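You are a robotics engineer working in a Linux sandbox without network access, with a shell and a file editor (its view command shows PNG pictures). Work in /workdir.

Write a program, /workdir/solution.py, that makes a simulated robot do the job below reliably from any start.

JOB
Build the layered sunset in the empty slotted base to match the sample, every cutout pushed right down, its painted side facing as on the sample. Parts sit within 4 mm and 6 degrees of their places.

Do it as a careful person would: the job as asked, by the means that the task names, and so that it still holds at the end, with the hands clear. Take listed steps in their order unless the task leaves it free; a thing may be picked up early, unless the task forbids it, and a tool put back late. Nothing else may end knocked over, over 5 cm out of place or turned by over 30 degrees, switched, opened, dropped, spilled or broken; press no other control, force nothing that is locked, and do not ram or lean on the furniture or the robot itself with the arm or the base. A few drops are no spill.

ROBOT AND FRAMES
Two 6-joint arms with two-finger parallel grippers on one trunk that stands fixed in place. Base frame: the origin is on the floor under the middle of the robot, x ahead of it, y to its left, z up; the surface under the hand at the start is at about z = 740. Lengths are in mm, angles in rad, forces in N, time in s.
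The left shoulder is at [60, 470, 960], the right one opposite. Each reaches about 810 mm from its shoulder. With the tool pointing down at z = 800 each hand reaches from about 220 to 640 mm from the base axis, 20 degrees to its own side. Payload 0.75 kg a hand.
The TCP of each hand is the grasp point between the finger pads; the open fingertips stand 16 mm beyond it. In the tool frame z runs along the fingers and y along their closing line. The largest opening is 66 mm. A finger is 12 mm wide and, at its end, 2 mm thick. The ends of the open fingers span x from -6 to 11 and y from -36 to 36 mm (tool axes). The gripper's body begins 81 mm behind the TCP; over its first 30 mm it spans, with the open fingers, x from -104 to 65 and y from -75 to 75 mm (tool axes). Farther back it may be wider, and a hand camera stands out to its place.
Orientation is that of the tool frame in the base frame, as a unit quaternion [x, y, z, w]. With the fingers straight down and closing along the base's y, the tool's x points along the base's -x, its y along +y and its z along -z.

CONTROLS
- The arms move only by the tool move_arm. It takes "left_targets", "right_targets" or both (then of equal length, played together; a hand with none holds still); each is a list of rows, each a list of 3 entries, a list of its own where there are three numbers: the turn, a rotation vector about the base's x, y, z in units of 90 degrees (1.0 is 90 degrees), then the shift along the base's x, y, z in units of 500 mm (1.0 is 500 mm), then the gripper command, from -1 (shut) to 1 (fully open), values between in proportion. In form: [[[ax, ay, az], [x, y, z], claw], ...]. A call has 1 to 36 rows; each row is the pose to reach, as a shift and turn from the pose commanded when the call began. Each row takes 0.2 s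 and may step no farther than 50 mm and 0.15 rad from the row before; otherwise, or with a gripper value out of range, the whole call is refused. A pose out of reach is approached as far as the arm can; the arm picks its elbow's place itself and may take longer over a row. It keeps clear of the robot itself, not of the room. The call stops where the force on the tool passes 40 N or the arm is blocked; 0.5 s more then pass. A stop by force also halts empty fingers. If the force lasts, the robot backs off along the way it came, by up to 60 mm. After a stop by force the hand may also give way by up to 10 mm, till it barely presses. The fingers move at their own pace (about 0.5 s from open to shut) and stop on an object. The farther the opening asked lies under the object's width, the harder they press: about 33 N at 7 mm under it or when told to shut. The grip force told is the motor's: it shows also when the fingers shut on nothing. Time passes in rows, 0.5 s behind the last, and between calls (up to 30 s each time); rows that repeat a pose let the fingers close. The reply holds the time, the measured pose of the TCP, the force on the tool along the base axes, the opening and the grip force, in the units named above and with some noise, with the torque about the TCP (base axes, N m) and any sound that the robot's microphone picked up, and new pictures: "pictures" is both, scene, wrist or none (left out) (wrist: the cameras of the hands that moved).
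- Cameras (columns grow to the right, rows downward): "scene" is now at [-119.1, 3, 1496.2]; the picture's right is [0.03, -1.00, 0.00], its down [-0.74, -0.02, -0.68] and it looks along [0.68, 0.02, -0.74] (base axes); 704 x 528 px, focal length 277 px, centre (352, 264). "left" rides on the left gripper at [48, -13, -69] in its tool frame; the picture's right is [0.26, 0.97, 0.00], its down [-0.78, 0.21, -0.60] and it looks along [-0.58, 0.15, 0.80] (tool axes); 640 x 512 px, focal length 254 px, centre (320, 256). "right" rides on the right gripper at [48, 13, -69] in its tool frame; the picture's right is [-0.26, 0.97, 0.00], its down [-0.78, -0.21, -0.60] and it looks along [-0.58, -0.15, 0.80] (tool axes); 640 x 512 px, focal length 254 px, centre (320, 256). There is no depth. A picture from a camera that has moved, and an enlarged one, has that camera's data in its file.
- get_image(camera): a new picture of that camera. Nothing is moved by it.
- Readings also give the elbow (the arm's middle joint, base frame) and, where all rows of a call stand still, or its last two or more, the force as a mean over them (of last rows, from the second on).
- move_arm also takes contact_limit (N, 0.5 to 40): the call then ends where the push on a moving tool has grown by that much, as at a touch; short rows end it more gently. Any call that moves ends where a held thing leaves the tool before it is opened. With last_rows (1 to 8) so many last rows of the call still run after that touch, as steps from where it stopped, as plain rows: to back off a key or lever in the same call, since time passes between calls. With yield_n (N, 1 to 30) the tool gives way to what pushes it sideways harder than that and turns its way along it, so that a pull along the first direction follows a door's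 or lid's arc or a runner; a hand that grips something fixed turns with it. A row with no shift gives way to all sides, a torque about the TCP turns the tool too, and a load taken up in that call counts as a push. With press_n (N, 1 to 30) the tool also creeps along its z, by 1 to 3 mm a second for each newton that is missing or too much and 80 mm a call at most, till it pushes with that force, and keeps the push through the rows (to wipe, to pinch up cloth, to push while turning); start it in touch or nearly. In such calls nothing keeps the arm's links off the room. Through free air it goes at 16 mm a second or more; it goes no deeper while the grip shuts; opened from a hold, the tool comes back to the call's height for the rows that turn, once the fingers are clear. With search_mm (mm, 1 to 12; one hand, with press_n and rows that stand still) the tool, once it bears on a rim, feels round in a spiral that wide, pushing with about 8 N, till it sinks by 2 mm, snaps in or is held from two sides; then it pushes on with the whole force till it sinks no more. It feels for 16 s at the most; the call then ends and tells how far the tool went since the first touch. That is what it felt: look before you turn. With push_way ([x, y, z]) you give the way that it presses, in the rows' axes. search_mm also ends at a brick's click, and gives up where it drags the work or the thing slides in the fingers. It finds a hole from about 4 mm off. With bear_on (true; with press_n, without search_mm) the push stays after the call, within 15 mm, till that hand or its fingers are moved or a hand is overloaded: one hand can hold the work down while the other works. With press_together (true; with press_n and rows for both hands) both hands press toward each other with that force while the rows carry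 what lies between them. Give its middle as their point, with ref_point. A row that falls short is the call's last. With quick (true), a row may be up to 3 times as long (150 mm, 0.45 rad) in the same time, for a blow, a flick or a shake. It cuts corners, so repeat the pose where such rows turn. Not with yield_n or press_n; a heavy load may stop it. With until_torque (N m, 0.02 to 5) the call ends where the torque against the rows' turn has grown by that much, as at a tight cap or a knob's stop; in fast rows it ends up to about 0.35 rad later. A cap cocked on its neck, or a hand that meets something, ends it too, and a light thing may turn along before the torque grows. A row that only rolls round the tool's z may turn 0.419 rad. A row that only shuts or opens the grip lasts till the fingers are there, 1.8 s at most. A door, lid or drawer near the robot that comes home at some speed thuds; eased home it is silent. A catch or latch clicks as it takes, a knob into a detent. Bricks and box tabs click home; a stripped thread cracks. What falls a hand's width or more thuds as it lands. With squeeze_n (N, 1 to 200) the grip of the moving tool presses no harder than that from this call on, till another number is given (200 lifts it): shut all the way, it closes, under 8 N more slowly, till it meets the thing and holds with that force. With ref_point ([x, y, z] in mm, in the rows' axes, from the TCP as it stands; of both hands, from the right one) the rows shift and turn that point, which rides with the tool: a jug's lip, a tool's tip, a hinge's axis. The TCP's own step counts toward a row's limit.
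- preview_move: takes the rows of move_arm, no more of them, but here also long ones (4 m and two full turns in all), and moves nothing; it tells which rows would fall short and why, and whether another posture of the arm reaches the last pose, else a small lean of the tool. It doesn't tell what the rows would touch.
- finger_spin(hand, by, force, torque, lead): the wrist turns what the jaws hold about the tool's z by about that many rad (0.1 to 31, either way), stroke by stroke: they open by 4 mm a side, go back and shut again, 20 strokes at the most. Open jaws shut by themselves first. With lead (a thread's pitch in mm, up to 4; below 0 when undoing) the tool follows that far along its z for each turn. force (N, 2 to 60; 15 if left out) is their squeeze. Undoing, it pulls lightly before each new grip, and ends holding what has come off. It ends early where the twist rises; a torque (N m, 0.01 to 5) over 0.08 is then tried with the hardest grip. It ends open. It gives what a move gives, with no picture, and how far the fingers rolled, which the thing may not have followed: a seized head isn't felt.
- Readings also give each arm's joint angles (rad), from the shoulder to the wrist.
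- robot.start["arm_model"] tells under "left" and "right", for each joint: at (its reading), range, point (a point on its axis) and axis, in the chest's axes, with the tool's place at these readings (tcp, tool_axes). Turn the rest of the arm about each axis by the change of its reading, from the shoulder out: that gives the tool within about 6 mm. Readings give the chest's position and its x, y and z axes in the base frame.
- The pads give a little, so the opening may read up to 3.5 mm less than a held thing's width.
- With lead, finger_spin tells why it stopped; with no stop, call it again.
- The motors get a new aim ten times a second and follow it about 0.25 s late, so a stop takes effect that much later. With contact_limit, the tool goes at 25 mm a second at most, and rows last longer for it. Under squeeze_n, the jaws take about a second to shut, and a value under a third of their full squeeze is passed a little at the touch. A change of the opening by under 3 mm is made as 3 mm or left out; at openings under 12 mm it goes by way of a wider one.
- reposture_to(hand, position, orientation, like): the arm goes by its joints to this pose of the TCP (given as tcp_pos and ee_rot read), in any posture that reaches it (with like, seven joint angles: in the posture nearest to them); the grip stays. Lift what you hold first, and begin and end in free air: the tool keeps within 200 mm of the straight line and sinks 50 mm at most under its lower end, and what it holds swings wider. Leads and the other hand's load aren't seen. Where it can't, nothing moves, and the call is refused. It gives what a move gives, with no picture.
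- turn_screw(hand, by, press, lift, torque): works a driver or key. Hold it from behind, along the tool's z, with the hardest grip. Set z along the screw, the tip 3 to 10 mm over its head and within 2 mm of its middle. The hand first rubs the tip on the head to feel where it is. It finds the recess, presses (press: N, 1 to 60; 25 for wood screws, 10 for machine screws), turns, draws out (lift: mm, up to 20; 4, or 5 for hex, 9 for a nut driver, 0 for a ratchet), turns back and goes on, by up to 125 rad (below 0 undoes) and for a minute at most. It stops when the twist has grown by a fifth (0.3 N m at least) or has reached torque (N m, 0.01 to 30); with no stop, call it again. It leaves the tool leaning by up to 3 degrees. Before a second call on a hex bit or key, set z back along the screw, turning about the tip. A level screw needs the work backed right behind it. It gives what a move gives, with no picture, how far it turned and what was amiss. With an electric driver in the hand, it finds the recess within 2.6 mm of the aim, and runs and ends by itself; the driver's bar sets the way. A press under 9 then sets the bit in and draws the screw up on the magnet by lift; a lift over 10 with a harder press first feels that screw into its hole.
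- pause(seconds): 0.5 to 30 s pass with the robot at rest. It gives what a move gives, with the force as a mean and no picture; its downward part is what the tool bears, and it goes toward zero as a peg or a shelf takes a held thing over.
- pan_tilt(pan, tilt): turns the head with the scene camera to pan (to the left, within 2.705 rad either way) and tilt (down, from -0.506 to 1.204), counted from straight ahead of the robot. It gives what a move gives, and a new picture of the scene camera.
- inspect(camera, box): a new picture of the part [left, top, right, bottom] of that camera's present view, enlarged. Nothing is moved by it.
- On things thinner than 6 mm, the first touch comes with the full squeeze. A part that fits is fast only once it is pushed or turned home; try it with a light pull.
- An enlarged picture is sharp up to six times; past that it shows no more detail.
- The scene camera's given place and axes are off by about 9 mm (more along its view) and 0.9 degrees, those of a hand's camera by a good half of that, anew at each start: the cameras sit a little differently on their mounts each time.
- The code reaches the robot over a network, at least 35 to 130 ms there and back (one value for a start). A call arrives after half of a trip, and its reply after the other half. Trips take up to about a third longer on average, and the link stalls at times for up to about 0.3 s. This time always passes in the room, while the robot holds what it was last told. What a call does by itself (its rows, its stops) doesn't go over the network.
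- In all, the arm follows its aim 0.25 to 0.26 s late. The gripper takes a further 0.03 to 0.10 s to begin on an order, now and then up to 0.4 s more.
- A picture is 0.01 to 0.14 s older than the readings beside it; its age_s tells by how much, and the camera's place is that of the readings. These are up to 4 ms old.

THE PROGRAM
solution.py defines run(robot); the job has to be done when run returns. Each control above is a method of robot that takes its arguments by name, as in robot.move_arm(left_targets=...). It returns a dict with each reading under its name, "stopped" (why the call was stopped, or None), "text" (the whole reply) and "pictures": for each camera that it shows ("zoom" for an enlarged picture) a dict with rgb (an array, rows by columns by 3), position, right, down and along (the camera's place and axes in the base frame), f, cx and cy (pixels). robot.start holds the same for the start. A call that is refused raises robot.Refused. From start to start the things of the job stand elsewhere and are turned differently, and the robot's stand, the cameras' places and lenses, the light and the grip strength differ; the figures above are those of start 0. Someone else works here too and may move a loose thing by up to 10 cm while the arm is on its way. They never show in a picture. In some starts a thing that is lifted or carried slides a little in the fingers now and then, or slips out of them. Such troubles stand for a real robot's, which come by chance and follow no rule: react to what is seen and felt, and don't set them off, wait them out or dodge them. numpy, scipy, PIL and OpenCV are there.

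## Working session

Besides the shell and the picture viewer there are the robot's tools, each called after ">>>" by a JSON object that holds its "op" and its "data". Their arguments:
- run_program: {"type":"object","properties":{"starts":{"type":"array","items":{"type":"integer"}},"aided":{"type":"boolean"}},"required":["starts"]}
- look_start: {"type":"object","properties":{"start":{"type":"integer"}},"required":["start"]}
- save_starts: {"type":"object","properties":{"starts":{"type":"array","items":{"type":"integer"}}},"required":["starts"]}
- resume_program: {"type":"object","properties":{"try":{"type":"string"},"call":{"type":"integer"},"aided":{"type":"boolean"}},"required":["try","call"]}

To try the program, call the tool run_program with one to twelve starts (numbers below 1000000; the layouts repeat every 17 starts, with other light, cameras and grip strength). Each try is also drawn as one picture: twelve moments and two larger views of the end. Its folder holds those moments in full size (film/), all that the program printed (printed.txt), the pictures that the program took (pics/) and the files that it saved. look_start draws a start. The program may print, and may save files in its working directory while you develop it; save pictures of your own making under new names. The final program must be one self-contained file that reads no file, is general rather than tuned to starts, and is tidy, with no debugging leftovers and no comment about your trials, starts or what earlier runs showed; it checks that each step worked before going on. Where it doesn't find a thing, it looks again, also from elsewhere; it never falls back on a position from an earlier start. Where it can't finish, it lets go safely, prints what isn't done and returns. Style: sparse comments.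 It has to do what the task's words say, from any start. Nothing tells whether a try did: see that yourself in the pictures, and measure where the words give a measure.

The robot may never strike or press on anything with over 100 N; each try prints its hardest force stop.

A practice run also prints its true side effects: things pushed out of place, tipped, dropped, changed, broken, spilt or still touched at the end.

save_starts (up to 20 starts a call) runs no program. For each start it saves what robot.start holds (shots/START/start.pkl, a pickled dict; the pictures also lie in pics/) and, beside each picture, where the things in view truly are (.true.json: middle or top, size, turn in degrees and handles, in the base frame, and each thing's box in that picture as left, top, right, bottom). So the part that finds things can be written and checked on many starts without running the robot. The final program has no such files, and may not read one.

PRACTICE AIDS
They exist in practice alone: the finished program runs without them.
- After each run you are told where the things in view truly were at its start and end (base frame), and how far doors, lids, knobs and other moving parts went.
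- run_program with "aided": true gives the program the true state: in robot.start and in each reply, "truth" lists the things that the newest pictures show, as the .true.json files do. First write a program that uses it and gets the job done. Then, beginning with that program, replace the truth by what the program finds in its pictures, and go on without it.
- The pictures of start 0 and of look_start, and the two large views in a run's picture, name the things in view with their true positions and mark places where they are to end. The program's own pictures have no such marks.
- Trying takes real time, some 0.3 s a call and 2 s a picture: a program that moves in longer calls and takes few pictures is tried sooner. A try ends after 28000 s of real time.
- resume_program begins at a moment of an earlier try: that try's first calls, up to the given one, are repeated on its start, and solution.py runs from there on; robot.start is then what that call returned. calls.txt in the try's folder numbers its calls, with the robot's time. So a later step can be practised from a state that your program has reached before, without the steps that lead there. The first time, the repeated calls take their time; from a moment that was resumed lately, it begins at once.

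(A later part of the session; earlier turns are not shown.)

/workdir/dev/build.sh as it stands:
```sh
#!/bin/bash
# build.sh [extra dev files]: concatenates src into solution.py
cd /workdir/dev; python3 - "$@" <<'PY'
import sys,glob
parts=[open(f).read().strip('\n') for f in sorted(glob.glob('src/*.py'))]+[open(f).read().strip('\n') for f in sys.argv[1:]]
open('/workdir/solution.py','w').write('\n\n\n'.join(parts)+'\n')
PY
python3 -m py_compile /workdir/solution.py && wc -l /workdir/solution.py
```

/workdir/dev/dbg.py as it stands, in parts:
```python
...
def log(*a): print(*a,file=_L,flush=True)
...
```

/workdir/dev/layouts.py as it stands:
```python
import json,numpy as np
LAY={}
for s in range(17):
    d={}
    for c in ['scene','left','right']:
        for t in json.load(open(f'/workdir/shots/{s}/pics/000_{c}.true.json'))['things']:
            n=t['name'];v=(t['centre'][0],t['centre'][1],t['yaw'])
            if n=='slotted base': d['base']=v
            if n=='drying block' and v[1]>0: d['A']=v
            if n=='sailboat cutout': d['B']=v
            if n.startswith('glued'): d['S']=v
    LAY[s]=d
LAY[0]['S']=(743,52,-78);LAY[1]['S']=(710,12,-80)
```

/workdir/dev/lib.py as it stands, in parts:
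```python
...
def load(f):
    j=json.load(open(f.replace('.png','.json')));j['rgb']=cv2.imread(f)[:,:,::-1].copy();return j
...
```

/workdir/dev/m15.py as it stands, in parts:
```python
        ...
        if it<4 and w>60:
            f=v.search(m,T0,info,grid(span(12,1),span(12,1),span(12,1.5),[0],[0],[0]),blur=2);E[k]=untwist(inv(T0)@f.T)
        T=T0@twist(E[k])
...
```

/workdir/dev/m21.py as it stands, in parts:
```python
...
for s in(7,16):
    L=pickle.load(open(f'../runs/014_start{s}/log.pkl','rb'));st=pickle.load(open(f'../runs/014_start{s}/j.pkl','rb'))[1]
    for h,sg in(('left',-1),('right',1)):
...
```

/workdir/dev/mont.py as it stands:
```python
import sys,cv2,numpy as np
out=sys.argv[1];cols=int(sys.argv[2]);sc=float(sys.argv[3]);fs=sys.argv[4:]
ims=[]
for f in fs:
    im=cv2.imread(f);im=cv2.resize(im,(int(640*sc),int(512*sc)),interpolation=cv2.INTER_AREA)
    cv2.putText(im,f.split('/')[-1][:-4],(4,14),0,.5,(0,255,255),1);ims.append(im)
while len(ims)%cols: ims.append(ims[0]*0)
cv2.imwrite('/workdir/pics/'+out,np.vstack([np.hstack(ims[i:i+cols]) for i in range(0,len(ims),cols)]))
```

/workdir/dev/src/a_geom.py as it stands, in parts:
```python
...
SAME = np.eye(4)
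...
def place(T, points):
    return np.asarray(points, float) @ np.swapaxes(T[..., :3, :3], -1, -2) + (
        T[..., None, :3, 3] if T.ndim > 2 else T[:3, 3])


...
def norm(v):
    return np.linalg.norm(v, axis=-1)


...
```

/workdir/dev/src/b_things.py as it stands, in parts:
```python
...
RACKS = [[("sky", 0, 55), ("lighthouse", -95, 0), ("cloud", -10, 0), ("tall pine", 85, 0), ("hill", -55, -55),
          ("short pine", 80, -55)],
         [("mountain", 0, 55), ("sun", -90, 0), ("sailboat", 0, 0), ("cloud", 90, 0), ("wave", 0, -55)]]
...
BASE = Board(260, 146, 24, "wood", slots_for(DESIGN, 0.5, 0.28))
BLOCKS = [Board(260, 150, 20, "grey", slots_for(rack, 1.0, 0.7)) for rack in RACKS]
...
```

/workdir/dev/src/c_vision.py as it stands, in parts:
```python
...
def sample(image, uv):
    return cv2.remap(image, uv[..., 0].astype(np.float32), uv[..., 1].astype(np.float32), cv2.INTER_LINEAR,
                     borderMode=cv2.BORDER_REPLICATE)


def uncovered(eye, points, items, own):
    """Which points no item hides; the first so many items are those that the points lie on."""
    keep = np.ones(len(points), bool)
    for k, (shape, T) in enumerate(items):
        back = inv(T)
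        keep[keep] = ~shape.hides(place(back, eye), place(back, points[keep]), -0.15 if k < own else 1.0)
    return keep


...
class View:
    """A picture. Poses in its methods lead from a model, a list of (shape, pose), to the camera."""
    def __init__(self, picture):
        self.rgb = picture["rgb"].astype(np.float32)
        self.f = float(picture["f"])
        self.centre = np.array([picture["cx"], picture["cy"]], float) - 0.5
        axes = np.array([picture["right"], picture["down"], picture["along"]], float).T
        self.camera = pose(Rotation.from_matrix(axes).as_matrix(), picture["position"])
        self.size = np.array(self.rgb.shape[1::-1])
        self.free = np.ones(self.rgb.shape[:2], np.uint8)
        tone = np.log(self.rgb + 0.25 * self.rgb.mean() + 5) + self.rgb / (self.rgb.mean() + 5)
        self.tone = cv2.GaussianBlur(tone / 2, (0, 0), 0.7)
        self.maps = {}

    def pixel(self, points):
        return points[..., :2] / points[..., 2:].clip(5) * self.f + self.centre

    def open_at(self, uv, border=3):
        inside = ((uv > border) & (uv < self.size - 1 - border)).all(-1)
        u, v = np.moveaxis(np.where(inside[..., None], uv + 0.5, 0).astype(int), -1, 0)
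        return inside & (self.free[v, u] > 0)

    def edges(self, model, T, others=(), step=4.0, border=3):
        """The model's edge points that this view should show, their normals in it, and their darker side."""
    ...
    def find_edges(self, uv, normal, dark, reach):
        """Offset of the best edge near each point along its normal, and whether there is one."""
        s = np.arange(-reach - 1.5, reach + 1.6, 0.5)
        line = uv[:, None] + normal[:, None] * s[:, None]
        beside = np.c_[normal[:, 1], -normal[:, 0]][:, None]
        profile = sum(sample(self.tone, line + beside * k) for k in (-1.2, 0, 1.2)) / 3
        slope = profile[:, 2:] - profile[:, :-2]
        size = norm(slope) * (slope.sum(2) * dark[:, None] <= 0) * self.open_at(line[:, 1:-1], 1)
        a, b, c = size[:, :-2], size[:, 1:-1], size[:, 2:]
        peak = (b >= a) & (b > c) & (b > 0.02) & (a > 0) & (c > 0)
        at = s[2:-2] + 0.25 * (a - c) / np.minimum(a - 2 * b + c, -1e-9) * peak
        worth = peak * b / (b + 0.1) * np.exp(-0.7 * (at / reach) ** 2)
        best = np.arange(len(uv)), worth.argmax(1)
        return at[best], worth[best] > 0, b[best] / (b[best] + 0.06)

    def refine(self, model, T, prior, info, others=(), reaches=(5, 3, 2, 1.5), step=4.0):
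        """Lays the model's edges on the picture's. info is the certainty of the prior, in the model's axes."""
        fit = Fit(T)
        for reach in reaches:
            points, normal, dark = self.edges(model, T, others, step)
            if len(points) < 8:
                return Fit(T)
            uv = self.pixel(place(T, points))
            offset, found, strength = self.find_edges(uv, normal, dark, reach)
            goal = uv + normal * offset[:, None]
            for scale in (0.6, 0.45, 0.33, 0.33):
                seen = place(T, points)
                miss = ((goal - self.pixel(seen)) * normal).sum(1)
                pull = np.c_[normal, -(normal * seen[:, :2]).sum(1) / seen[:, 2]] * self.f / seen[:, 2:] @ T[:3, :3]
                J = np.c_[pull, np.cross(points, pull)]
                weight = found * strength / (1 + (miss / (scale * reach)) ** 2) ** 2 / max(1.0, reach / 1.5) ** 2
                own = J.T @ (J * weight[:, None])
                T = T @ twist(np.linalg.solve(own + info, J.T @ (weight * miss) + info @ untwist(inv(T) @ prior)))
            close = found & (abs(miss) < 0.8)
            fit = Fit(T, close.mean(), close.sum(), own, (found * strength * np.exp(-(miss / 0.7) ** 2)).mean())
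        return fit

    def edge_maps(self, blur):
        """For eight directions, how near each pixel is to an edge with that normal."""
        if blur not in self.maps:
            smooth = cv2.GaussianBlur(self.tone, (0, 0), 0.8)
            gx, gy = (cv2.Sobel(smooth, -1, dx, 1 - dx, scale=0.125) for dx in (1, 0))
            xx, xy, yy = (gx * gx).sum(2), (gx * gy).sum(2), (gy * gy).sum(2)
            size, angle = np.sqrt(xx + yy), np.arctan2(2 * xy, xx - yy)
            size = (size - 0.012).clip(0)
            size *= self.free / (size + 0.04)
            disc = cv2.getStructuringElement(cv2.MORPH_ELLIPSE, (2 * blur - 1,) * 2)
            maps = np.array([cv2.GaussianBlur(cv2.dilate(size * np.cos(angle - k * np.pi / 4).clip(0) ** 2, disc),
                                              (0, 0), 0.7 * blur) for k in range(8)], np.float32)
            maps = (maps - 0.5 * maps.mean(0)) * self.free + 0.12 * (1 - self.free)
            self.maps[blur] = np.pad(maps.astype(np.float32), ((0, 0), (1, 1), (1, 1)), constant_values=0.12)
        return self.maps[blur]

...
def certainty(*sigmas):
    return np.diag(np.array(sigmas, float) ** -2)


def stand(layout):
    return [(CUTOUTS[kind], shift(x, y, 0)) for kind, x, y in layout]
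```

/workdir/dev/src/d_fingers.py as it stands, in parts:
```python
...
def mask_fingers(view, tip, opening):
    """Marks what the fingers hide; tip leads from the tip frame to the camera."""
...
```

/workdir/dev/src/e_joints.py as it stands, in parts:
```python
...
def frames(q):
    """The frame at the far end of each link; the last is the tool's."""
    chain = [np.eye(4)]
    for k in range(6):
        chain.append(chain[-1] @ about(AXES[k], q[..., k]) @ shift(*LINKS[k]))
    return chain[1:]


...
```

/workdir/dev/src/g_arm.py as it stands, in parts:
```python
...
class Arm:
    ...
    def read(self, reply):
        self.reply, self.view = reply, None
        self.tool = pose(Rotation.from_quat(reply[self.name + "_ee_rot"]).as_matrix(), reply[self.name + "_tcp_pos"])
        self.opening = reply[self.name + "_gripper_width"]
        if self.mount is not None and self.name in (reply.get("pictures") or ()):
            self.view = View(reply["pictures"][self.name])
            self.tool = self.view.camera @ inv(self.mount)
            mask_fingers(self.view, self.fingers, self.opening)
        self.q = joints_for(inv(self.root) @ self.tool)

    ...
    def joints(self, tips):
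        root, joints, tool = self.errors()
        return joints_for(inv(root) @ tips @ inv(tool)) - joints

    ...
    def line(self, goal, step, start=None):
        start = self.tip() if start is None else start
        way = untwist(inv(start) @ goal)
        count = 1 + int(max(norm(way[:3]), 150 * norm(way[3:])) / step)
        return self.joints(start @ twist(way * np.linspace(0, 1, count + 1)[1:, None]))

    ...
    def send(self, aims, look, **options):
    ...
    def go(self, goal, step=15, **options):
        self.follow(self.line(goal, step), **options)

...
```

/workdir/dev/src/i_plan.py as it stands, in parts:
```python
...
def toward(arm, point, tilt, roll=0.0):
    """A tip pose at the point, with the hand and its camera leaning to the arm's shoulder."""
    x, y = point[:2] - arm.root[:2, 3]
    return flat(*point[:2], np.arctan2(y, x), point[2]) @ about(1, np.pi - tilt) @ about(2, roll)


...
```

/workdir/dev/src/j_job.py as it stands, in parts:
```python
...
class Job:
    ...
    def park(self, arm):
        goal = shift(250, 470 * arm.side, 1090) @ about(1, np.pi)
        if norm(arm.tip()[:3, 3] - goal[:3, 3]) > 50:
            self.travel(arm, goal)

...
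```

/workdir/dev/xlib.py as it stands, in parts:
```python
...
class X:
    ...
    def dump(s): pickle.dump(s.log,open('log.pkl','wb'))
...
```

```bash
cd /workdir/runs/016*; head -120 log.txt
```

```text
  #1 l n10 miss [-1.5 -1.4  4.8] [  2 -10 -10  -8   8   6] [ 1 -1  1  0  1  1] 
  #2 r n15 miss [-2.1  0.3  8.7] [-21  -5 -26  21  26 -18] [-1 -1  1  0  1 -1] 
SURVEY [('base', array([ 338.8,   50.3, -178.4])), ('block 1', array([ 426.6,  295.8, -107. ])), ('block 2', array([ 373.6, -222.6,  -72.4])), ('sample', array([643.4, -23.5, -91.9]))] 224
  #4 l n18 miss [ -2.5   6.1 -13.3] [  9  11  26 -14  -7  16] [-1  1 -1  1 -1  1] 
FINGERS 0.67 [ 0.4  1.1 -2.9 -0.3  0.1  0.1]
   #6 sight base 0.91 n355 [13.5  6.5 -0.4  2.1 -3.6  4. ]
  #7 l n17 miss [ 2.3 -1.4  0.8] [ 6  3 -5 -8 -5  7] [ 1 -1 -1 -1 -1 -1] 
   #7 sight base 0.86 n259 [ 1.9  1.9  1.   0.5 -0.4 -0.1]
  #8 l n10 miss [ 1.1 -0.6  3.4] [-1 -4 -6  2  3  6] [ 1 -1  1 -1 -1  1] 
   #8 sight block 1 0.91 n678 [ 1.7  1.5  0.6 -0.  -0.2  0.1]
  #9 l n16 miss [-3.8  3.4 -5.8] [ 7  9  6 -5 14  6] [-1  1  1  1  1  1] 
   #9 sight block 1 0.90 n711 [ 0.2 -0.3  0.1  0.1 -0.1 -0. ]
  #10 l n14 miss [ 1.2 -0.9  1.9] [ -3  -8  -1  -2 -10 -12] [ 1 -1 -1 -1  1 -1] 
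  #11 r n17 miss [ -1.4  -5.2 -18.5] [  2  15  32 -11 -15   6] [ 1  1 -1 -1 -1  1] 
FINGERS 0.55 [-8.5 -7.  -0.8 -0.3  0.1  0.2]
   #13 sight base 1.00 n344 [10.5 -0.7  4.3 -1.1 -0.6  0.6]
  #14 r n16 miss [ 1.2 -1.8 -0.8] [-5  1  0  3  5 -6] [ 1 -1  1  1 -1 -1] 
   #14 sight base 0.99 n389 [-2.1  1.4 -0.  -0.5  0.4 -0. ]
  #15 r n11 miss [2.9 0.7 4.1] [ -4  -1 -12   1   6 -11] [-1 -1  1 -1 -1 -1] 
   #15 sight block 2 0.93 n627 [ 0.1 -1.3  0.7  0.1 -0.1 -0.1]
  #16 r n16 miss [0.6 2.2 0.9] [-2  1 -3 12 -4  0] [-1 -1  1  1 -1  1] 
   #16 sight block 2 0.95 n648 [-0.4  0.3  0.6 -0.1 -0.  -0. ]
  #17 r n11 miss [-2.4 -0.7 -1.5] [ 0 -2  7 -4  5 -3] [-1 -1 -1 -1  1 -1] 
FETCH wave right hold [-17.   0.   8.] z [-0.41, 0.0, -0.91] D 322 cpu 8
  #18 r n18 miss [ 0.9 -2.4 -2.2] [-3  0  5 -8 -6  3] [ 1  1  1  1 -1 -1] 
   #18 sight block 2 0.89 n550 [ 0.3  0.2 -0.4  0.2  0.1 -0. ]
  #19 r n9 miss [0.3 1.3 0.5] [ 3  0 -3  0  1 -1] [ 1  1  1  1 -1 -1] 
   #19 sight block 2 0.81 n486 [-0.3 -0.5 -0.2  0.1  0.1  0.1]
  #20 r n3 miss [ 0.7 -2.4 -0.9] [ -5   2  -1 -10   1   3] [-1  1  1  1 -1 -1] 
   #20 sight block 2 0.83 n469 [ 0.2 -0.2 -0.4  0.2  0.1  0. ]
   #21 sight block 2 0.73 n292 [-0.   0.1  0.3 -0.1  0.1  0. ]
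   #21 held 0.96 n110 [ 0.5  0.   0.6  0.5 -0.5 -0.3] TAB  w 5.1 F [1.0, 0.7, 5.0]
  #22 r n6 miss [ 0.1  0.1 -0.8] [  5   3  -6 -18   2  30] [-1 -1 -1 -1  1  1] 
 INSERT D 588
  #24 r n36 miss [-4.2  0.6 -2.2] [  1   6  -8  20   9 -27] [ 1  1 -1 -1  1  1] 
   #24 sight base 1.00 n200 [ 0.6 -0.2 -0.2 -0.  -0.2 -0. ]
  #25 r n13 miss [1.2 1.1 1. ] [ 0 -3  4 -5 -8  4] [-1  1  1 -1 -1  1] 
   #25 sight base 1.00 n250 [ 0.   0.1  0.1 -0.1 -0.   0.1]
   #25 held 0.86 n144 [ 0.8 -0.3  0.8  0.2 -0.3 -0.5] TAB [-0.6 -1.7 33.5 -0.   0.3 -0.5] w 5.1 F [0.1, 1.8, 1.6]
  #26 r n4 miss [-0.6 -0.1 -1.3] [ 2  3  0 -4  0  4] [-1  1  1 -1 -1  1] 
   #26 sight base 1.00 n292 [ 0.1 -0.2  0.1  0.1  0.  -0. ]
   #26 held 0.88 n147 [-0.  -0.1  0.1  0.   0.1  0.1] TAB [ 0.3  0.2 16.7  0.1  0.3  0. ] w 5.1 F [0.1, 2.5, 1.3]
  #27 r n4 miss [-1.3 -0.   0.7] [ 2  1 -5  2  8  2] [-1  1 -1  1 -1  1] 
   #27 sight base 0.99 n279 [-0.  -0.  -0.1 -0.   0.   0. ]
   #27 held 0.95 n143 [-0.  -0.1  0.1 -0.4 -0.  -0. ] TAB [ 1.4 -0.3  8.  -0.3 -0.2 -0.2] w 5.1 F [-2.2, -7.9, 1.6]
  #28 r n5 miss [-1.   0.8  1.5] [  1   3 -12   4  10   5] [-1  1 -1 -1 -1  1] 
   #28 sight base 0.99 n266 [ 0.1  0.1  0.1  0.  -0.  -0.1]
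   #28 held 0.96 n139 [ 0.1  0.   0.3  0.9 -0.2  0.3] TAB [ 1.1 -0.7  1.8  0.7 -0.3 -0.2] w 5.1 F [-2.1, -8.3, 8.7]
  #29 r n1 miss [ 0.  -0.1  0. ] [ 0  4 -9  1  8  0] [-1  1 -1 -1 -1  1] 
  #31 r n4 miss [ 0.5 -2.1 -6.6] [-1 14 -6 -2  5  7] [-1 -1 -1  1  1 -1] 
   #31 sight base 0.79 n415 [-0.2  0.2  0.1  0.1 -0.1  0. ]
   #31 piece wave 0.91 n134 [ 1.  -0.3  1.8  1.1 -1.1 -0.4]
  #33 r n32 miss [-1.4  1.3  2.3] [  1 -14   1   5  -3  -2] [-1 -1  1  1  1 -1] 
FETCH hill left hold [ 0.  0. 24.] z [-0.05, 0.0, -1.0] D 350 cpu 11
  #34 l n16 miss [2.7 0.2 0.6] [-2  4 -6  9 -2 -3] [-1  1 -1  1 -1 -1] 
   #34 sight block 1 0.91 n593 [ 0.6  0.5 -0.1 -0.2 -0.2  0.1]
  #35 l n8 miss [-1.9  1.5 -1.2] [ 2  1  4  1  2 -1] [ 1  1  1  1 -1 -1] 
   #35 sight block 1 0.93 n488 [ 0.9  0.3 -0.1  0.1 -0.  -0. ]
  #36 l n3 miss [-0.   1.2 -0.4] [ 1 -1  4  5 -6 -5] [-1  1  1  1 -1 -1] 
   #36 sight block 1 0.93 n468 [ 0.1  0.3  0.1 -0.   0.  -0. ]
   #37 sight block 1 0.84 n287 [-0.1  0.  -0.1  0.1  0.1  0.1]
   #37 held 0.97 n106 [-0.1 -0.   1.3  0.9 -0.6  0. ] TAB  w 4.8 F [1.3, 0.1, 4.9]
  #38 l n6 miss [-2.4 -0.5 -0.4] [-3 -1  4 -2  3 -2] [-1 -1 -1 -1  1  1] 
 INSERT D 517
  #39 l n23 miss [-1.9 -1.3 -1.3] [-3  4 -3 -3  5  1] [-1  1 -1  1  1  1] 
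   #39 sight base 0.95 n168 [-0.1 -0.2 -0.5 -0.   0.   0. ]
  #40 l n9 miss [2.7 1.  0.1] [ 5  1 -2  0 -2  4] [ 1  1  1  1 -1 -1] 
   #40 sight base 0.94 n320 [-0.2 -0.2  0.3  0.1 -0.2 -0.1]
   #40 held 0.88 n133 [-0.1 -0.2 -0.5 -0.5  0.1  0.1] TAB [-2.5 -1.  31.9 -0.4  0.4  0.4] w 4.8 F [-1.0, -0.3, 2.4]
  #41 l n3 miss [-0.9 -0.5 -0.4] [ 0 -1  4 -5 -4  6] [ 1  1  1 -1 -1  1] 
   #41 sight base 0.93 n305 [ 0.1  0.  -0.3  0.  -0.  -0. ]
   #41 held 0.93 n138 [-0.1 -0.1  0.5 -0.2  0.1  0.2] TAB [ 0.8  0.4 18.4  0.  -0.1 -0. ] w 4.8 F [0.2, 1.1, 0.7]
  #42 l n5 miss [ 0.  -0.5  1. ] [ 0  1 -5 -1  6  1] [ 1  1  1  1 -1  1] 
   #42 sight base 0.92 n312 [-0.   0.   0.4 -0.  -0.  -0. ]
   #42 held 0.98 n143 [ 0.  -0.  -0.1 -0.  -0.1  0.1] TAB [ 0.2  0.4  7.6 -0.1 -0.2  0. ] w 4.8 F [-0.4, 0.0, 1.0]
  #43 l n5 miss [0.2 0.1 1.3] [ 0 -3  2  2  0 -5] [ 1  1  1  1 -1 -1] 
   #43 sight base 0.91 n312 [ 0.  -0.2 -0.1 -0.  -0.  -0. ]
   #43 held 0.94 n137 [ 0.   0.   0.1 -0.1 -0.2 -0.2] TAB [-0.1 -0.   1.4 -0.1 -0.1  0. ] w 4.8 F [-0.6, -1.0, 11.7]
  #44 l n1 miss [ 0.3  0.  -0.1] [-1  0  0  3 -1 -2] [ 1  1  1  1 -1 -1] 
  #46 l n4 miss [-0.1  1.5 -4.5] [ 1 11 -4  3  4 -2] [ 1 -1 -1 -1  1  1] 
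   #46 sight base 0.91 n458 [-0.1  0.1 -0.   0.1  0.   0. ]
   #46 piece hill 0.94 n120 [ 0.1  0.1  2.2 -0.2 -0.2  0. ]
FETCH short pine left hold [ 0.  0. 32.] z [-0.05, 0.0, -1.0] D 383 cpu 15
  #47 l n21 miss [ 1.  -1.1  2.7] [-2 -3 -6  2  2 -4] [ 1 -1  1 -1 -1 -1] 
   #47 sight block 1 0.90 n580 [-0.8  0.2 -0.   0.1  0.2  0. ]
  #48 l n8 miss [-0.7  3.1 -1.4] [  4  -4  13   3 -11  -1] [ 1  1  1  1 -1 -1] 
   #48 sight block 1 0.72 n442 [-0.   0.1  0.1  0.  -0.  -0.1]
  #49 l n3 miss [ 0.5 -0.3 -1.1] [ 0  3 -1  1 -3 -2] [-1  1  1  1 -1 -1] 
   #49 sight block 1 0.77 n486 [ 0.4 -0.4 -0.  -0.1 -0.1  0.2]
   #50 sight block 1 0.76 n375 [-0.1 -0.2  0.3  0.  -0.   0. ]
   #50 held 0.64 n48 [ 0.  -0.3  0.6 -0.2  0.5 -0.2] TAB  w 5.1 F [-0.5, 3.1, 0.9]
  #51 l n6 miss [-0.3 -0.7  1.5] [-3 -2 -3  2  6 -8] [-1 -1 -1 -1  1  1] 
 INSERT D 484
  #52 l n22 miss [-1.5 -1.4 -0.6] [-1  5 -6 -7  6  6] [-1  1 -1 -1  1  1] 
   #52 sight base 0.84 n293 [ 0.3 -0.3 -0.2 -0.1 -0.   0. ]
  #53 l n9 miss [0.6 0.4 1.5] [ 2 -4  2 -3 -1  7] [ 1  1  1  1 -1 -1] 
   #53 sight base 0.80 n346 [-0.   0.1 -0.1  0.1  0.   0. ]
   #53 held 0.62 n57 [0.1 0.  0.1 0.5 0.1 0. ] TAB [-0.4  0.1 34.1  0.6  0.1 -0.1] w 5.1 F [0.3, -0.8, 1.7]
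  #54 l n4 miss [-0.1  1.2 -1.4] [ 1  1  4  2 -2 -6] [-1  1  1  1 -1 -1] 
   #54 sight base 0.78 n338 [ 0.1 -0.   0.   0.  -0.  -0.1]
   #54 held 0.59 n51 [-0.  -0.1 -0.  -0.5 -0.2 -0. ] TAB [ 0.3 -1.8 16.5 -0.6 -0.2  0.4] w 5.1 F [-1.9, 1.8, 0.8]
  #55 l n4 miss [-0.2 -1.6  1.3] [-2  2 -8 -1  8  6] [-1  1  1 -1 -1  1] 
   #55 sight base 0.76 n324 [-0.1  0.2 -0.   0.   0.  -0. ]
   #55 held 0.73 n61 [ 0.2 -0.   0.3 -1.3 -0.4  0.1] TAB [ 0.8  0.3  8.6 -1.3 -0.5 -0.3] w 5.1 F [0.7, 0.2, 1.2]
  #56 l n5 miss [ 0.1 -0.4  1.2] [-1 -2 -2  2  2  2] [ 1  1  1 -1 -1  1] 
   #56 sight base 0.79 n333 [-0.3 -0.1 -0.1  0.  -0.  -0. ]
   #56 held 0.79 n64 [-0.   0.   0.1  0.1  0.1 -0.1] TAB [-0.   0.6  1.4  0.1  0.2 -0.4] w 5.1 F [0.5, -2.1, 14.4]
  #57 l n1 miss [-0.4  0.3  0. ] [-1 -2  3  2 -2 -3] [ 1  1  1 -1 -1  1] 
  #59 l n4 miss [-0.8  0.5 -2.1] [ 0  6 -2 -3  4  0] [ 1 -1 -1 -1  1  1] 
   #59 sight base 0.72 n401 [ 0.2  0.   0.2 -0.  -0.1 -0. ]
   #59 piece short pine 0.72 n71 [ 0.2  0.2  0.4 -0.3 -0.1 -0.1]
  #60 l n22 miss [-0.5  0.4  1.6] [-3 -9  1  5 -4 -5] [ 1 -1  1 -1  1  1] 
FETCH mountain right hold [30.  0. 34.] z [-0.29, 0.0, -0.96] D 427 cpu 19
  #61 r n18 miss [-2.9 -3.1 -4.8] [-6  1 16  4 -2 -4] [ 1  1 -1  1 -1 -1] 
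   #61 sight block 2 0.88 n492 [ 0.4 -0.5 -0.2  0.  -0.  -0.1]
  #62 r n7 miss [2.5 1.7 0.6] [ 1  3 -7  1 -3 -5] [ 1  1  1  1 -1 -1] 
   #62 sight block 2 0.92 n561 [ 0.2 -0.2  0.2 -0.  -0.1 -0.1]
  #63 r n5 miss [-1.4  0.5 -1.4] [ 2  2  2  3 -1 -8] [ 1  1  1  1 -1 -1] 
   #63 sight block 2 0.90 n566 [-0.2 -0.2  0.   0.1  0.1 -0.1]
   #64 sight block 2 0.77 n350 [ 0.1 -0.  -0.1  0.   0.  -0. ]
```

```bash
cd /workdir/runs/016*; tail -n +121 log.txt | grep -v "sight base"; python3 ../../dev/mont.py t.png 3 0.8 o013.jpg o027.jpg o042.jpg o055.jpg o068.jpg o070.jpg
```

```text
   #64 held 0.93 n123 [ 0.5 -0.2  0.2  1.3 -0.2 -1. ] TAB  w 4.8 F [0.0, 0.5, 1.4]
  #65 r n6 miss [-1.   0.5 -1.4] [ 3  6 -6 -6  9  7] [ 1 -1 -1 -1  1  1] 
 INSERT D 543
  #66 r n35 miss [-0.8  1.5  1. ] [  1   7 -16   3   8  -3] [ 1  1 -1 -1  1  1] 
  #67 r n9 miss [0.4 1.5 2.6] [ 1 -4  0 -3 -4  7] [ 1  1  1 -1 -1  1] 
   #67 held 0.81 n149 [ 0.9 -0.4  0.7 -0.8 -0.2 -0. ] TAB [ 0.3 -3.1 35.2 -1.2  0.2 -0.2] w 4.8 F [-0.5, 0.9, 1.9]
  #68 r n4 miss [-0.5  0.3  0.4] [ 1 -2  2  1 -2  1] [ 1  1  1 -1 -1  1] 
   #68 held 0.79 n144 [ 0.1 -0.3  0.3 -0.1  0.2  0.2] TAB [ 0.5 -0.8 18.5 -0.2  0.2  0.2] w 4.8 F [0.4, 1.3, 0.9]
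  #69 r n5 miss [-0.7  0.9  6.8] [  4 -12   1  -5   6  -5] [-1  1  1 -1 -1  1] 
   #69 held 0.81 n148 [-0.  -0.1  0.1  0.3  0.4  0.1] TAB [ 0.2 -0.9 14.5  0.2  0.8  0.6] w 4.8 F [-3.0, -4.8, 9.7]
  #70 r n1 miss [ 0.3 -1.5 -1.8] [-1  5 -3  1  7  5] [-1 -1 -1  1  1 -1] 
   #70 held 0.80 n148 [-0.1 -0.   0.1 -0.3  0.3  0.2] TAB [-0.4  1.3 16.2  0.1  0.1 -0.3] w 4.8 F [-0.9, -0.1, -3.1]
  #71 r n4 miss [1.5 1.9 8.1] [  0 -12  -3  -3   3  -1] [-1  1  1  1 -1 -1] 
   #71 held 0.81 n148 [ 0.  -0.   0.2  1.1 -0.2 -0. ] TAB [-1.7 -1.3 15.5  0.5  0.2  0. ] w 4.8 F [-0.1, 0.3, 10.2]
  #72 r n1 miss [ 0.9 -0.5 -2.6] [ 0  5  0 -7 -2 -1] [-1 -1  1  1 -1 -1] 
   #72 held 0.84 n153 [ 0.  -0.1 -0.  -0.8 -0.1 -0.1] TAB [-1.  -0.2 15.5 -0.5  0.1  0.2] w 4.8 F [3.2, 8.6, -2.6]
  #73 r n4 miss [1.3 1.2 8.3] [ -1 -18   6  -1  -4  -2] [ 1  1 -1 -1 -1  1] 
   #73 held 0.84 n152 [ 0.  -0.   0.2  0.4 -0.   0.2] TAB [-1.4 -1.4 15.6 -0.3  0.3  0.3] w 4.8 F [-2.1, -6.6, 6.6]
  #74 r n1 miss [-0.7 -0.5 -1.5] [ 0  1  3  3 -2  0] [ 1 -1 -1  1  1  1] 
   #74 held 0.86 n159 [-0.  -0.1 -0.  -0.6  0.1  0. ] TAB [ 0.9 -0.1 16.  -0.6 -0.1 -0. ] w 4.8 F [-0.4, -0.3, -3.1]
  #75 r n4 miss [-0.4  0.8  7.4] [  2 -16   6  -2   1   1] [ 1  1 -1 -1  1  1] 
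   #75 held 0.86 n157 [-0.1  0.   0.1  0.4  0.5 -0.2] TAB [-0.4 -0.8 15.2 -0.1  0.8 -0.1] w 4.8 F [-4.0, -9.0, 6.2]
  #76 r n1 miss [-1.2 -0.6 -0.8] [ 3  0  2 -4  2  8] [-1 -1 -1  1  1 -1] 
   #76 held 0.84 n153 [ 0.  -0.  -0.2 -0.3 -0.1  0. ] TAB [ 1.2  0.4 16.8 -0.1 -0.  -0.1] w 4.8 F [0.5, 1.6, -3.2]
  #77 r n4 miss [-0.1  2.3  8. ] [  1 -14  -1   0   2  -2] [-1  1 -1 -1 -1 -1] 
   #77 held 0.85 n155 [ 0.  -0.   0.1  0.1 -0.1  0.2] TAB [-0.2 -2.7 15.4 -0.5  0.2  0.3] w 4.8 F [-4.0, -8.0, 6.6]
  #78 r n1 miss [-0.1  0.  -0.2] [ 0  0  2 -1 -2 -4] [-1 -1 -1  1  1 -1] 
   #78 held 0.87 n159 [-0.1 -0.2  0.1 -0.3  0.2  0.1] TAB [-0.2 -0.8 18.  -0.3  0.2  0.4] w 4.8 F [-1.1, -0.9, -2.7]
  #79 r n5 miss [0.4 2.8 8.3] [  0 -14  -1   2  -1  -5] [-1  1 -1  1 -1  1] 
   #79 held 0.89 n162 [ 0.  -0.1  0.1  0.3  0.1  0.1] TAB [-0.8 -3.3 15.8 -0.5  0.4  0.4] w 4.8 F [-3.5, -5.3, 6.4]
  #80 r n1 miss [-0.7  1.1 -0.9] [ 1  5 -7  3  3  1] [-1 -1 -1  1  1 -1] 
   #80 held 0.85 n155 [ 0.1 -0.1 -0.3 -0.6 -0.1  0.1] TAB [ 1.4 -1.2 16.5 -0.5 -0.3 -0. ] w 4.8 F [0.5, 4.9, -2.8]
  #81 r n4 miss [-0.2  2.   8.1] [ -1 -15   1   7   0  -7] [-1  1 -1 -1 -1  1] 
   #81 held 0.90 n164 [-0.1  0.1  0.1  0.3  0.3 -0. ] TAB [-0.3 -2.8 15.5 -0.5  0.2  0.2] w 4.8 F [-2.5, -3.8, 5.9]
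  #82 r n1 miss [0.1 0.5 1.5] [ 1 -4  3 -2 -3  0] [-1 -1 -1  1  1 -1] 
   #82 held 0.84 n153 [ 0.  -0.  -0.1 -0.1 -0.1 -0. ] TAB [-0.2 -0.8 19.2 -0.3  0.1  0.1] w 4.8 F [2.6, 6.5, -2.8]
  #83 r n5 miss [0.4 2.  8.1] [  0 -15   0   3   0  -3] [-1  1  1 -1 -1  1] 
   #83 held 0.86 n157 [ 0.   0.   0.1  0.3 -0.  -0. ] TAB [-0.5 -2.2 15.5 -0.4  0.2  0. ] w 4.8 F [-2.1, -2.2, 9.1]
```

View /workdir/pics/t.png

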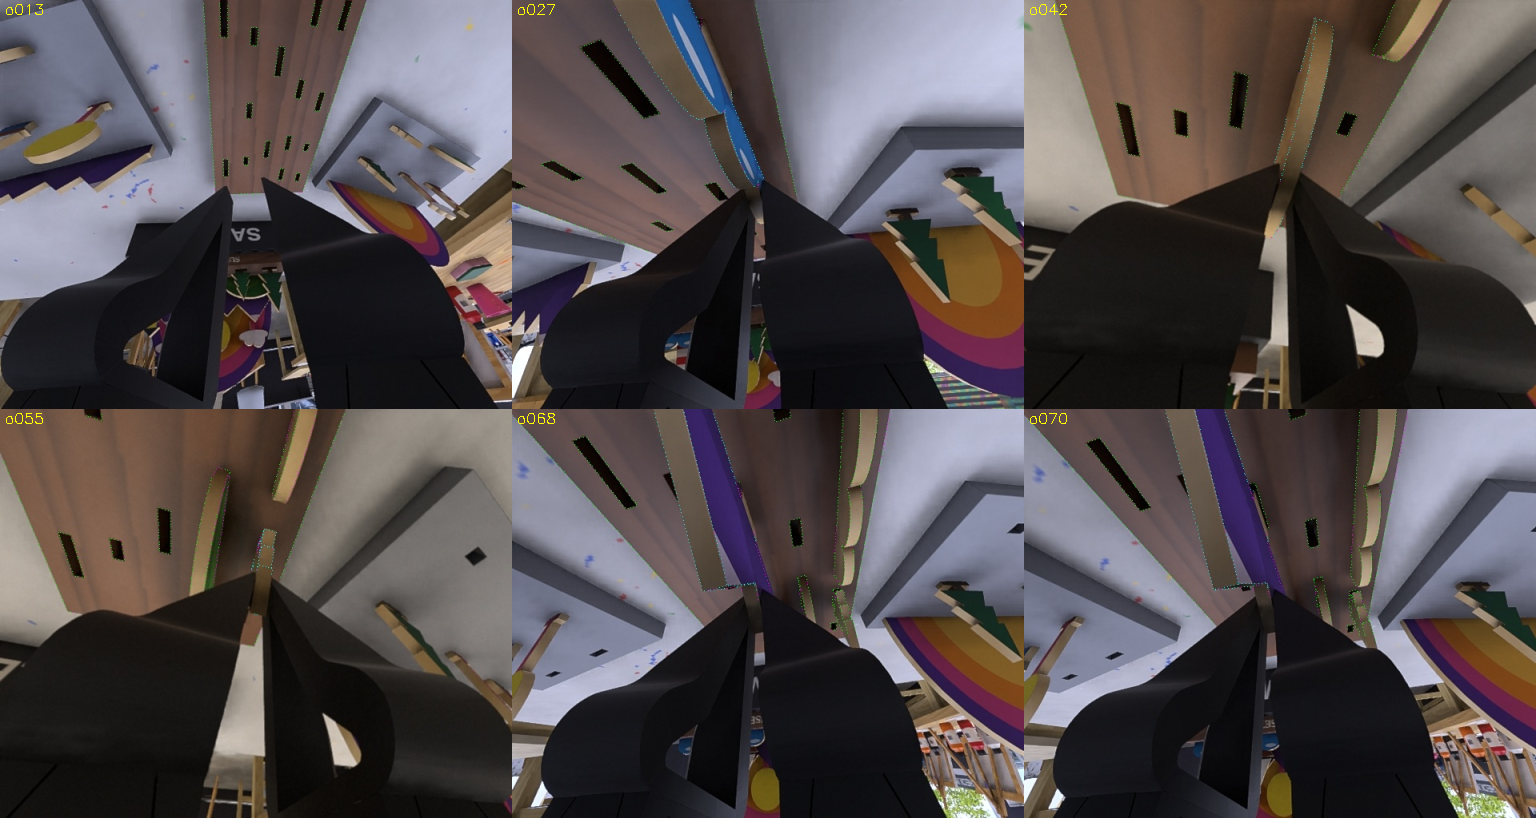

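```bash
cd /workdir/dev; cat > x1.py <<'EOF'
def run(robot):
    import pickle
    j=Job(robot);a=j.arms[0];j.park(j.arms[1]);out=[]
    G=toward(a,np.array([380,80,860.]),.25,.4)
    a.go(G,30);a.go(G);q0=a.joints(G)
    def raw(qs,tag):
        a.send(a.root@frames(np.array(qs))[-1],False)
        out.append((tag,qs[-1],a.q,np.array(a.reply['left_joint angles'])[[0,1,3,4,5,6]]*[-1,1,1,-1,1,-1],a.reply['left_force']))
    for i in range(8): raw([q0-.03]*2+[q0]*2,'same')
    for i in range(8): raw([q0-.03]*2+list(np.linspace(q0-.03,q0,8))+[q0],'slow')
    for i in range(3): raw([q0],'rest')
    for i in range(1,25): raw([q0+i*.001],'up')
    for i in range(1,41): raw([q0+.024-i*.001],'down')
    for k in range(6):
        raw([q0-.03]*2+[q0]*2,'same')
        for i in range(1,7): raw([q0+np.eye(6)[k]*i*.004],'j%d'%k)
    pickle.dump((q0,out),open('x.pkl','wb'))
EOF
./build.sh x1.py
```

```text
1205 /workdir/solution.py
```

>>> {"op": "run_program", "data": {"starts": [4], "aided": true}}

```text
start 4: the program ran to its end; ended at 131 s after 128 calls; force stops 0; side effects: none; picture: runs/017_start4/film.png
truly, at the start (base frame, mm): slotted base middle [336.0, 46.0, 752.0], turned -179.0 degrees; sky panel middle [479.0, 273.0, 828.0], turned -107.0 degrees; lighthouse cutout middle [455.0, 381.0, 793.0], turned -107.0 degrees; cloud cutout middle [430.0, 299.0, 804.0], turned -107.0 degrees; tall pine cutout middle [401.0, 209.0, 791.0], turned -107.0 degrees; hill cutout middle [391.0, 359.0, 773.0], turned -107.0 degrees; short pine cutout middle [350.0, 230.0, 779.0], turned -107.0 degrees; mountain cutout middle [422.0, -211.0, 788.0], turned -73.0 degrees; sun cutout middle [343.0, -141.0, 804.0], turned -73.0 degrees; sailboat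 cutout middle [369.0, -227.0, 788.0], turned -73.0 degrees; cloud cutout middle [396.0, -313.0, 804.0], turned -73.0 degrees; wave cutout middle [317.0, -243.0, 763.0], turned -73.0 degrees; drying block middle [427.0, 290.0, 750.0], turned -107.0 degrees; drying block middle [369.0, -227.0, 750.0], turned -73.0 degrees; glued sunset sample middle [639.0, -31.0, 862.0], turned -92.0 degrees
truly, at the end (base frame, mm): slotted base middle [336.0, 46.0, 752.0], turned -179.0 degrees; sky panel middle [479.0, 273.0, 828.0], turned -107.0 degrees; lighthouse cutout middle [455.0, 381.0, 793.0], turned -107.0 degrees; cloud cutout middle [430.0, 299.0, 804.0], turned -107.0 degrees; tall pine cutout middle [401.0, 209.0, 791.0], turned -107.0 degrees; hill cutout middle [391.0, 359.0, 773.0], turned -107.0 degrees; short pine cutout middle [350.0, 230.0, 779.0], turned -107.0 degrees; mountain cutout middle [422.0, -211.0, 788.0], turned -73.0 degrees; sun cutout middle [343.0, -141.0, 804.0], turned -73.0 degrees; sailboat cutout middle [369.0, -227.0, 788.0], turned -73.0 degrees; cloud cutout middle [396.0, -313.0, 804.0], turned -73.0 degrees; wave cutout middle [317.0, -243.0, 763.0], turned -73.0 degrees; drying block middle [427.0, 290.0, 750.0], turned -107.0 degrees; glued sunset sample middle [639.0, -31.0, 862.0], turned -92.0 degrees; drying block middle [369.0, -227.0, 750.0], turned -73.0 degrees
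```

```bash
cd /workdir/runs/017*; python3 -c "
import pickle,numpy as np
q0,out=pickle.load(open('x.pkl','rb'));print(q0.round(2))
f=lambda v:' '.join('%3d'%round(x*1e3) for x in v)
r=out[0][3]
L=['%-4s %s | %s'%(t,'%3d'%round(((c-q0)[np.argmax(abs(c-q0))])*1e3),f(jq-r)) for t,c,q,jq,F in out]
n=(len(L)+2)//3
for i in range(n): print('   ||  '.join(L[i::n]))
print(f(r-q0),np.std([q-jq for t,c,q,jq,F in out],0).round(4))
"
```

```text
[-0.89  0.46  1.57  0.    0.86  0.4 ]
same   0 |   0   0   0   0   0   0   ||  up    24 |  24  21  24  21  24  23   ||  j0     4 |   0   0   0   2   0   0
same   0 |   2  -1   3   0  -4  -5   ||  down  23 |  24  23  24  21  26  23   ||  j0     8 |   3   2   0   4   3   0
same   0 |   2   0   0  -3   0  -1   ||  down  22 |  24  23  24  21  28  23   ||  j0    12 |  10   2   0   2   5   2
same   0 |   0   0  -6  -1   5  -1   ||  down  21 |  24  23  24  21  26  23   ||  j0    16 |  14   2   0   0   3   6
same   0 |   3   0   3  -1  -4   4   ||  down  20 |  24  23  24  23  26  23   ||  j0    20 |  19   2   0  -3   1   7
same   0 |   3  -3   0  -1   1   6   ||  down  19 |  24  23  24  23  21  23   ||  j0    24 |  24   2   0  -5   1   9
same   0 |   0   0  -7   4   3  -8   ||  down  18 |  24  23  24  21  21  23   ||  same   0 |   2   2  -6  -1   5   2
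same   0 |   2   2  -7  -1   1  -1   ||  down  17 |  24  23  24  21  22  23   ||  j1     4 |   2   4  -2  -1   3   4
slow   0 |   2   2  -4  -5   7   6   ||  down  16 |  24  23  24  21  22  21   ||  j1     8 |   2   6   1  -1  -2   4
slow   0 |  -2  -1   1   2   3  -3   ||  down  15 |  23  23  24  16  15  21   ||  j1    12 |   2  13   3  -1   7   4
slow   0 |  -2  -1   1   4   1   0   ||  down  14 |  23  23  24  16  15  21   ||  j1    16 |   2  16   3  -1   5   4
slow   0 |   2  -1  -2  -3   1   0   ||  down  13 |  23  23  20  16  19  21   ||  j1    20 |   2  16   3  -1   0   4
slow   0 |   0   0  -2  -3   0   6   ||  down  12 |  21  23  20  11  15  21   ||  j1    24 |   2  21   3  -1   0   4
slow   0 |   0  -1  -2  -1   1   0   ||  down  11 |  21  23  20  11  15  21   ||  same   0 |   3   2  -7  -1   5   4
slow   0 |   0  -1  -4  -5   5   7   ||  down  10 |  19  23  20  11   7  20   ||  j2     4 |   3   2  -4  -1   5   4
slow   0 |  -4  -1  -2   4   0  -3   ||  down   9 |  17  23  19  11  14  18   ||  j2     8 |   3   2   3  -1   1   4
rest   0 |  -4  -1   0   4   0  -3   ||  down   8 |  17  23  17  11  10  18   ||  j2    12 |   3   2   8  -1   1   4
rest   0 |  -4  -1   0   4   0  -3   ||  down   7 |  16  23  17   6  10  16   ||  j2    16 |   3   2  13  -1   1   4
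rest   0 |  -4  -1   0   4   0  -3   ||  down   6 |  16  23  15   6   7  16   ||  j2    20 |   3   2  13  -1   1   4
up     1 |   3   0   0  -3   5   7   ||  down   5 |  14  21  15   6   7  14   ||  j2    24 |   3   2  22  -1   0   4
up     2 |   3   2   0  -3   5   7   ||  down   4 |  10  21  12   7  12  11   ||  same   0 |   3  -1  -6  -1   3   4
up     3 |   3   2   5  -3   1   7   ||  down   3 |  10  21  12   4   3  11   ||  j3     4 |   3   0  -6  -1   3   7
up     4 |   5   2   5  -3   3   9   ||  down   2 |  10  21  12   4   5  11   ||  j3     8 |   3   0  -6  -1   3   7
up     5 |   5   7   5   4  10   9   ||  down   1 |   9  21   8   4   8  11   ||  j3    12 |   3   2  -6  14   5   6
up     6 |   5   7   5   4   8   9   ||  down   0 |   9  21   8   2   5  11   ||  j3    16 |   3   2  -6  14   7   6
up     7 |   7   7   7   4   8   9   ||  down  -1 |   9  21   7   2   5  11   ||  j3    20 |   3   2  -4  21   3   6
up     8 |   9   7   7   4   8  13   ||  down  -2 |   7  21   5   0   3  11   ||  j3    24 |   3   2  -4  23   3   6
up     9 |   9   7   8   4   7  13   ||  down  -3 |   5  19   3   0   3  11   ||  same   0 |   3   4 -13  -5   7  -1
up    10 |  10  11  10   9  12  13   ||  down  -4 |   5  19   3   0   1   2   ||  j4     4 |   3   4  -6  -5   7   0
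up    11 |  10  13  12   9  12  13   ||  down  -5 |   3  19   3  -1   0   0   ||  j4     8 |   3   6  -6  -5  10   7
up    12 |  12  13  12   9  14  14   ||  down  -6 |   3  19   3  -1   0   0   ||  j4    12 |   3   6  -4  -5  12   7
up    13 |  14  13  12   9  12  16   ||  down  -7 |   2  19  -2  -3   1   0   ||  j4    16 |   3   6  -2  -5  14   7
up    14 |  14  13  17  14  17  16   ||  down  -8 |   2  19  -4  -5   3   0   ||  j4    20 |   3   6  -2  -5  17   7
up    15 |  14  14  17  14  17  16   ||  down  -9 |   0  18  -9  -7   3   0   ||  j4    24 |   3   6  -2  -5  24   7
up    16 |  16  14  19  14  14  16   ||  down -10 |   0  18  -9 -10  -2   0   ||  same   0 |   3   2  -7  -3   3   2
up    17 |  17  14  22  14  10  16   ||  down -11 |  -2  18  -9 -12  -4   0   ||  j5     4 |   3   2  -7  -3   3   2
up    18 |  19  14  22  14  14  18   ||  down -12 |  -4  16  -9 -12  -4  -1   ||  j5     8 |   3   2  -7  -3   3   9
up    19 |  19  19  22  20  24  18   ||  down -13 |  -4  16 -13 -14   0  -1   ||  j5    12 |   3   4  -7  -3   3  16
up    20 |  19  19  22  21  24  18   ||  down -14 |  -5  13 -13 -14 -14  -1   ||  j5    16 |   3   4  -6  -3   3  16
up    21 |  21  21  22  21  26  20   ||  down -15 |  -7  11 -13 -14 -14  -3   ||  j5    20 |   3   4  -6  -3   3  23
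up    22 |  23  21  22  21  28  21   ||  down -16 |  -9  11 -13 -14 -13  -7   ||  j5    24 |   5   4  -6  -3   5  28
up    23 |  23  21  24  21  24  21   ||  same   0 |  -2   0   0   2  -2  -5
  5  -7   8 -24  -4  20 [0.0007 0.0008 0.0011 0.0011 0.0013 0.0016]
```

```bash
cd /workdir/dev; cat > m24.py <<'EOF'
from lib import *
D=pickle.load(open('arm.pkl','rb'))
for s in(7,16):
    L=pickle.load(open(f'../runs/014_start{s}/log.pkl','rb'))
    for h in('left','right'):
        O=[o for t,o,c in L if t.startswith(h)];obs,tip,k=D[s,h];out=''
        for name,fn in(('now',None),('raw',lambda r:r/(r.mean()+5)),('sq',lambda r:(r/(r.mean()+5))**1.5/1.5),('lin',lambda r:(r/(r.mean()+5))**2.2/2)):
            R=[];Q=[]
            for o,ob in zip(O,obs):
                v=View(o['pictures'][h]);mask_fingers(v,tip,o[h+'_gripper_width'])
                if fn: v.tone=cv2.GaussianBlur(fn(v.rgb),(0,0),.7)
                m=[(BASE,SAME)] if ob[0]=='base' else [(BLOCKS[h=='right'],SAME)]+stand(RACKS[h=='right'])
                f=v.refine(m,ob[1],ob[1],certainty(5,5,5,.05,.05,.05),reaches=(2,1.5))
                P,n,d=v.edges(m,f.T);uv=v.pixel(place(f.T,P));off,found,st=v.find_edges(uv,n,d,1.5)
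                pol=np.sign((sample(v.rgb,(uv+n*2)[None])-sample(v.rgb,(uv-n*2)[None]))[0].sum(1))
                R+=list((off*pol)[found&(d!=0)]) if ob[0]=='base' else []
                Q+=list((off*pol)[found&(P[:,2]>5)])
            out+=' %s slots %.2f pieces %.2f (%.2f) |'%(name,np.median(R),np.median(Q),np.median(np.abs(Q)))
        print(s,h,out)
EOF
python3 m24.py
```

```text
7 left  now slots -0.26 pieces -0.05 (0.17) | raw slots -0.14 pieces -0.02 (0.15) | sq slots -0.02 pieces 0.03 (0.13) | lin slots 0.08 pieces 0.08 (0.16) |
7 right  now slots -0.20 pieces -0.11 (0.21) | raw slots -0.12 pieces -0.09 (0.19) | sq slots -0.03 pieces -0.06 (0.17) | lin slots 0.06 pieces -0.03 (0.14) |
16 left  now slots -0.08 pieces -0.01 (0.13) | raw slots -0.03 pieces 0.01 (0.12) | sq slots 0.02 pieces 0.04 (0.13) | lin slots 0.08 pieces 0.06 (0.16) |
16 right  now slots -0.50 pieces -0.18 (0.33) | raw slots -0.33 pieces -0.14 (0.30) | sq slots -0.12 pieces -0.09 (0.25) | lin slots 0.06 pieces -0.03 (0.18) |
```

```bash
cd /workdir/dev; python3 - <<'EOF'
s=open('src/c_vision.py').read()
s=s.replace('''        tone = np.log(self.rgb + 0.25 * self.rgb.mean() + 5) + self.rgb / (self.rgb.mean() + 5)
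        self.tone = cv2.GaussianBlur(tone / 2, (0, 0), 0.7)
        self.maps = {}
''','''        self.light = cv2.GaussianBlur((self.rgb / (self.rgb.mean() + 5)) ** GAMMA, (0, 0), 0.7)
        self.maps = {}
''')
s=s.replace('''def uncovered(''','''def tone(light):
    """Edges are weighed in this scale, but placed in that of the light itself, which is what a lens blurs."""
    value = light ** (1 / GAMMA)
    return (np.log(value + 0.3) + value) / 2


def uncovered(''')
s=s.replace('''seeing

''','''seeing

GAMMA = 1.8

''',1)
old=s[s.index("        profile = sum("):s.index("    def refine")]
new='''        light = sum(sample(self.light, line + beside * k) for k in (-1.2, 0, 1.2)) / 3
        slope, contrast = (p[:, 2:] - p[:, :-2] for p in (light, tone(light)))
        size = norm(slope) * (slope.sum(2) * dark[:, None] <= 0) * self.open_at(line[:, 1:-1], 1)
        a, b, c, contrast = size[:, :-2], size[:, 1:-1], size[:, 2:], norm(contrast[:, 1:-1])
        peak = (b >= a) & (b > c) & (contrast > 0.02) & (a > 0) & (c > 0)
        at = s[2:-2] + 0.25 * (a - c) / np.minimum(a - 2 * b + c, -1e-9) * peak
        worth = peak * contrast / (contrast + 0.1) * np.exp(-0.7 * (at / reach) ** 2)
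        best = np.arange(len(uv)), worth.argmax(1)
        return at[best], worth[best] > 0, contrast[best] / (contrast[best] + 0.06)

'''
s=s.replace(old,new).replace("cv2.GaussianBlur(self.tone, (0, 0), 0.8)","cv2.GaussianBlur(tone(self.light), (0, 0), 0.8)")
open('src/c_vision.py','w').write(s)
EOF
sed -i "s/for name,fn in((.*/for name,fn in(('now',None),):/" m24.py; python3 m24.py; sed -i 's/span(12,1),span(12,1),span(12,1.5)/span(14,1),span(14,1),span(16,1.5)/' m15.py; python3 m15.py | sed -n '11,17p'
```

```text
7 left  now slots 0.03 pieces 0.05 (0.14) |
7 right  now slots 0.01 pieces -0.05 (0.16) |
16 left  now slots 0.05 pieces 0.05 (0.13) |
16 right  now slots -0.04 pieces -0.06 (0.21) |
[7.549, 3.318, 0.813, 0.449, 0.198, 0.363, 0.1, -0.07, 1.066] 2660 0.17814014980813056
[7.987, 2.828, 0.728, 0.443, 0.2, 0.36, 0.098, 0.001, 1.058] 2637 0.15012460108793602
[8.973, 1.435, 0.94, 0.445, 0.2, 0.361, 0.099, 0.026, 1.023] 2627 0.12198706057771004
[9.692, 0.567, 0.971, 0.433, 0.203, 0.359, 0.099, 0.061, 1.008] 2601 0.10297035295779232
[9.654, 0.384, 1.643, 0.439, 0.201, 0.36, 0.099, 0.082, 1.003] 2592 0.0876106799439212
[9.6, 0.371, 1.893, 0.437, 0.201, 0.36, 0.099, 0.084, 1.002] 2585 0.08341850332917482
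[-0.    0.32 -0.3   0.    0.01  0.07] [5.7  3.07 5.34 0.42 0.26 0.59]
```

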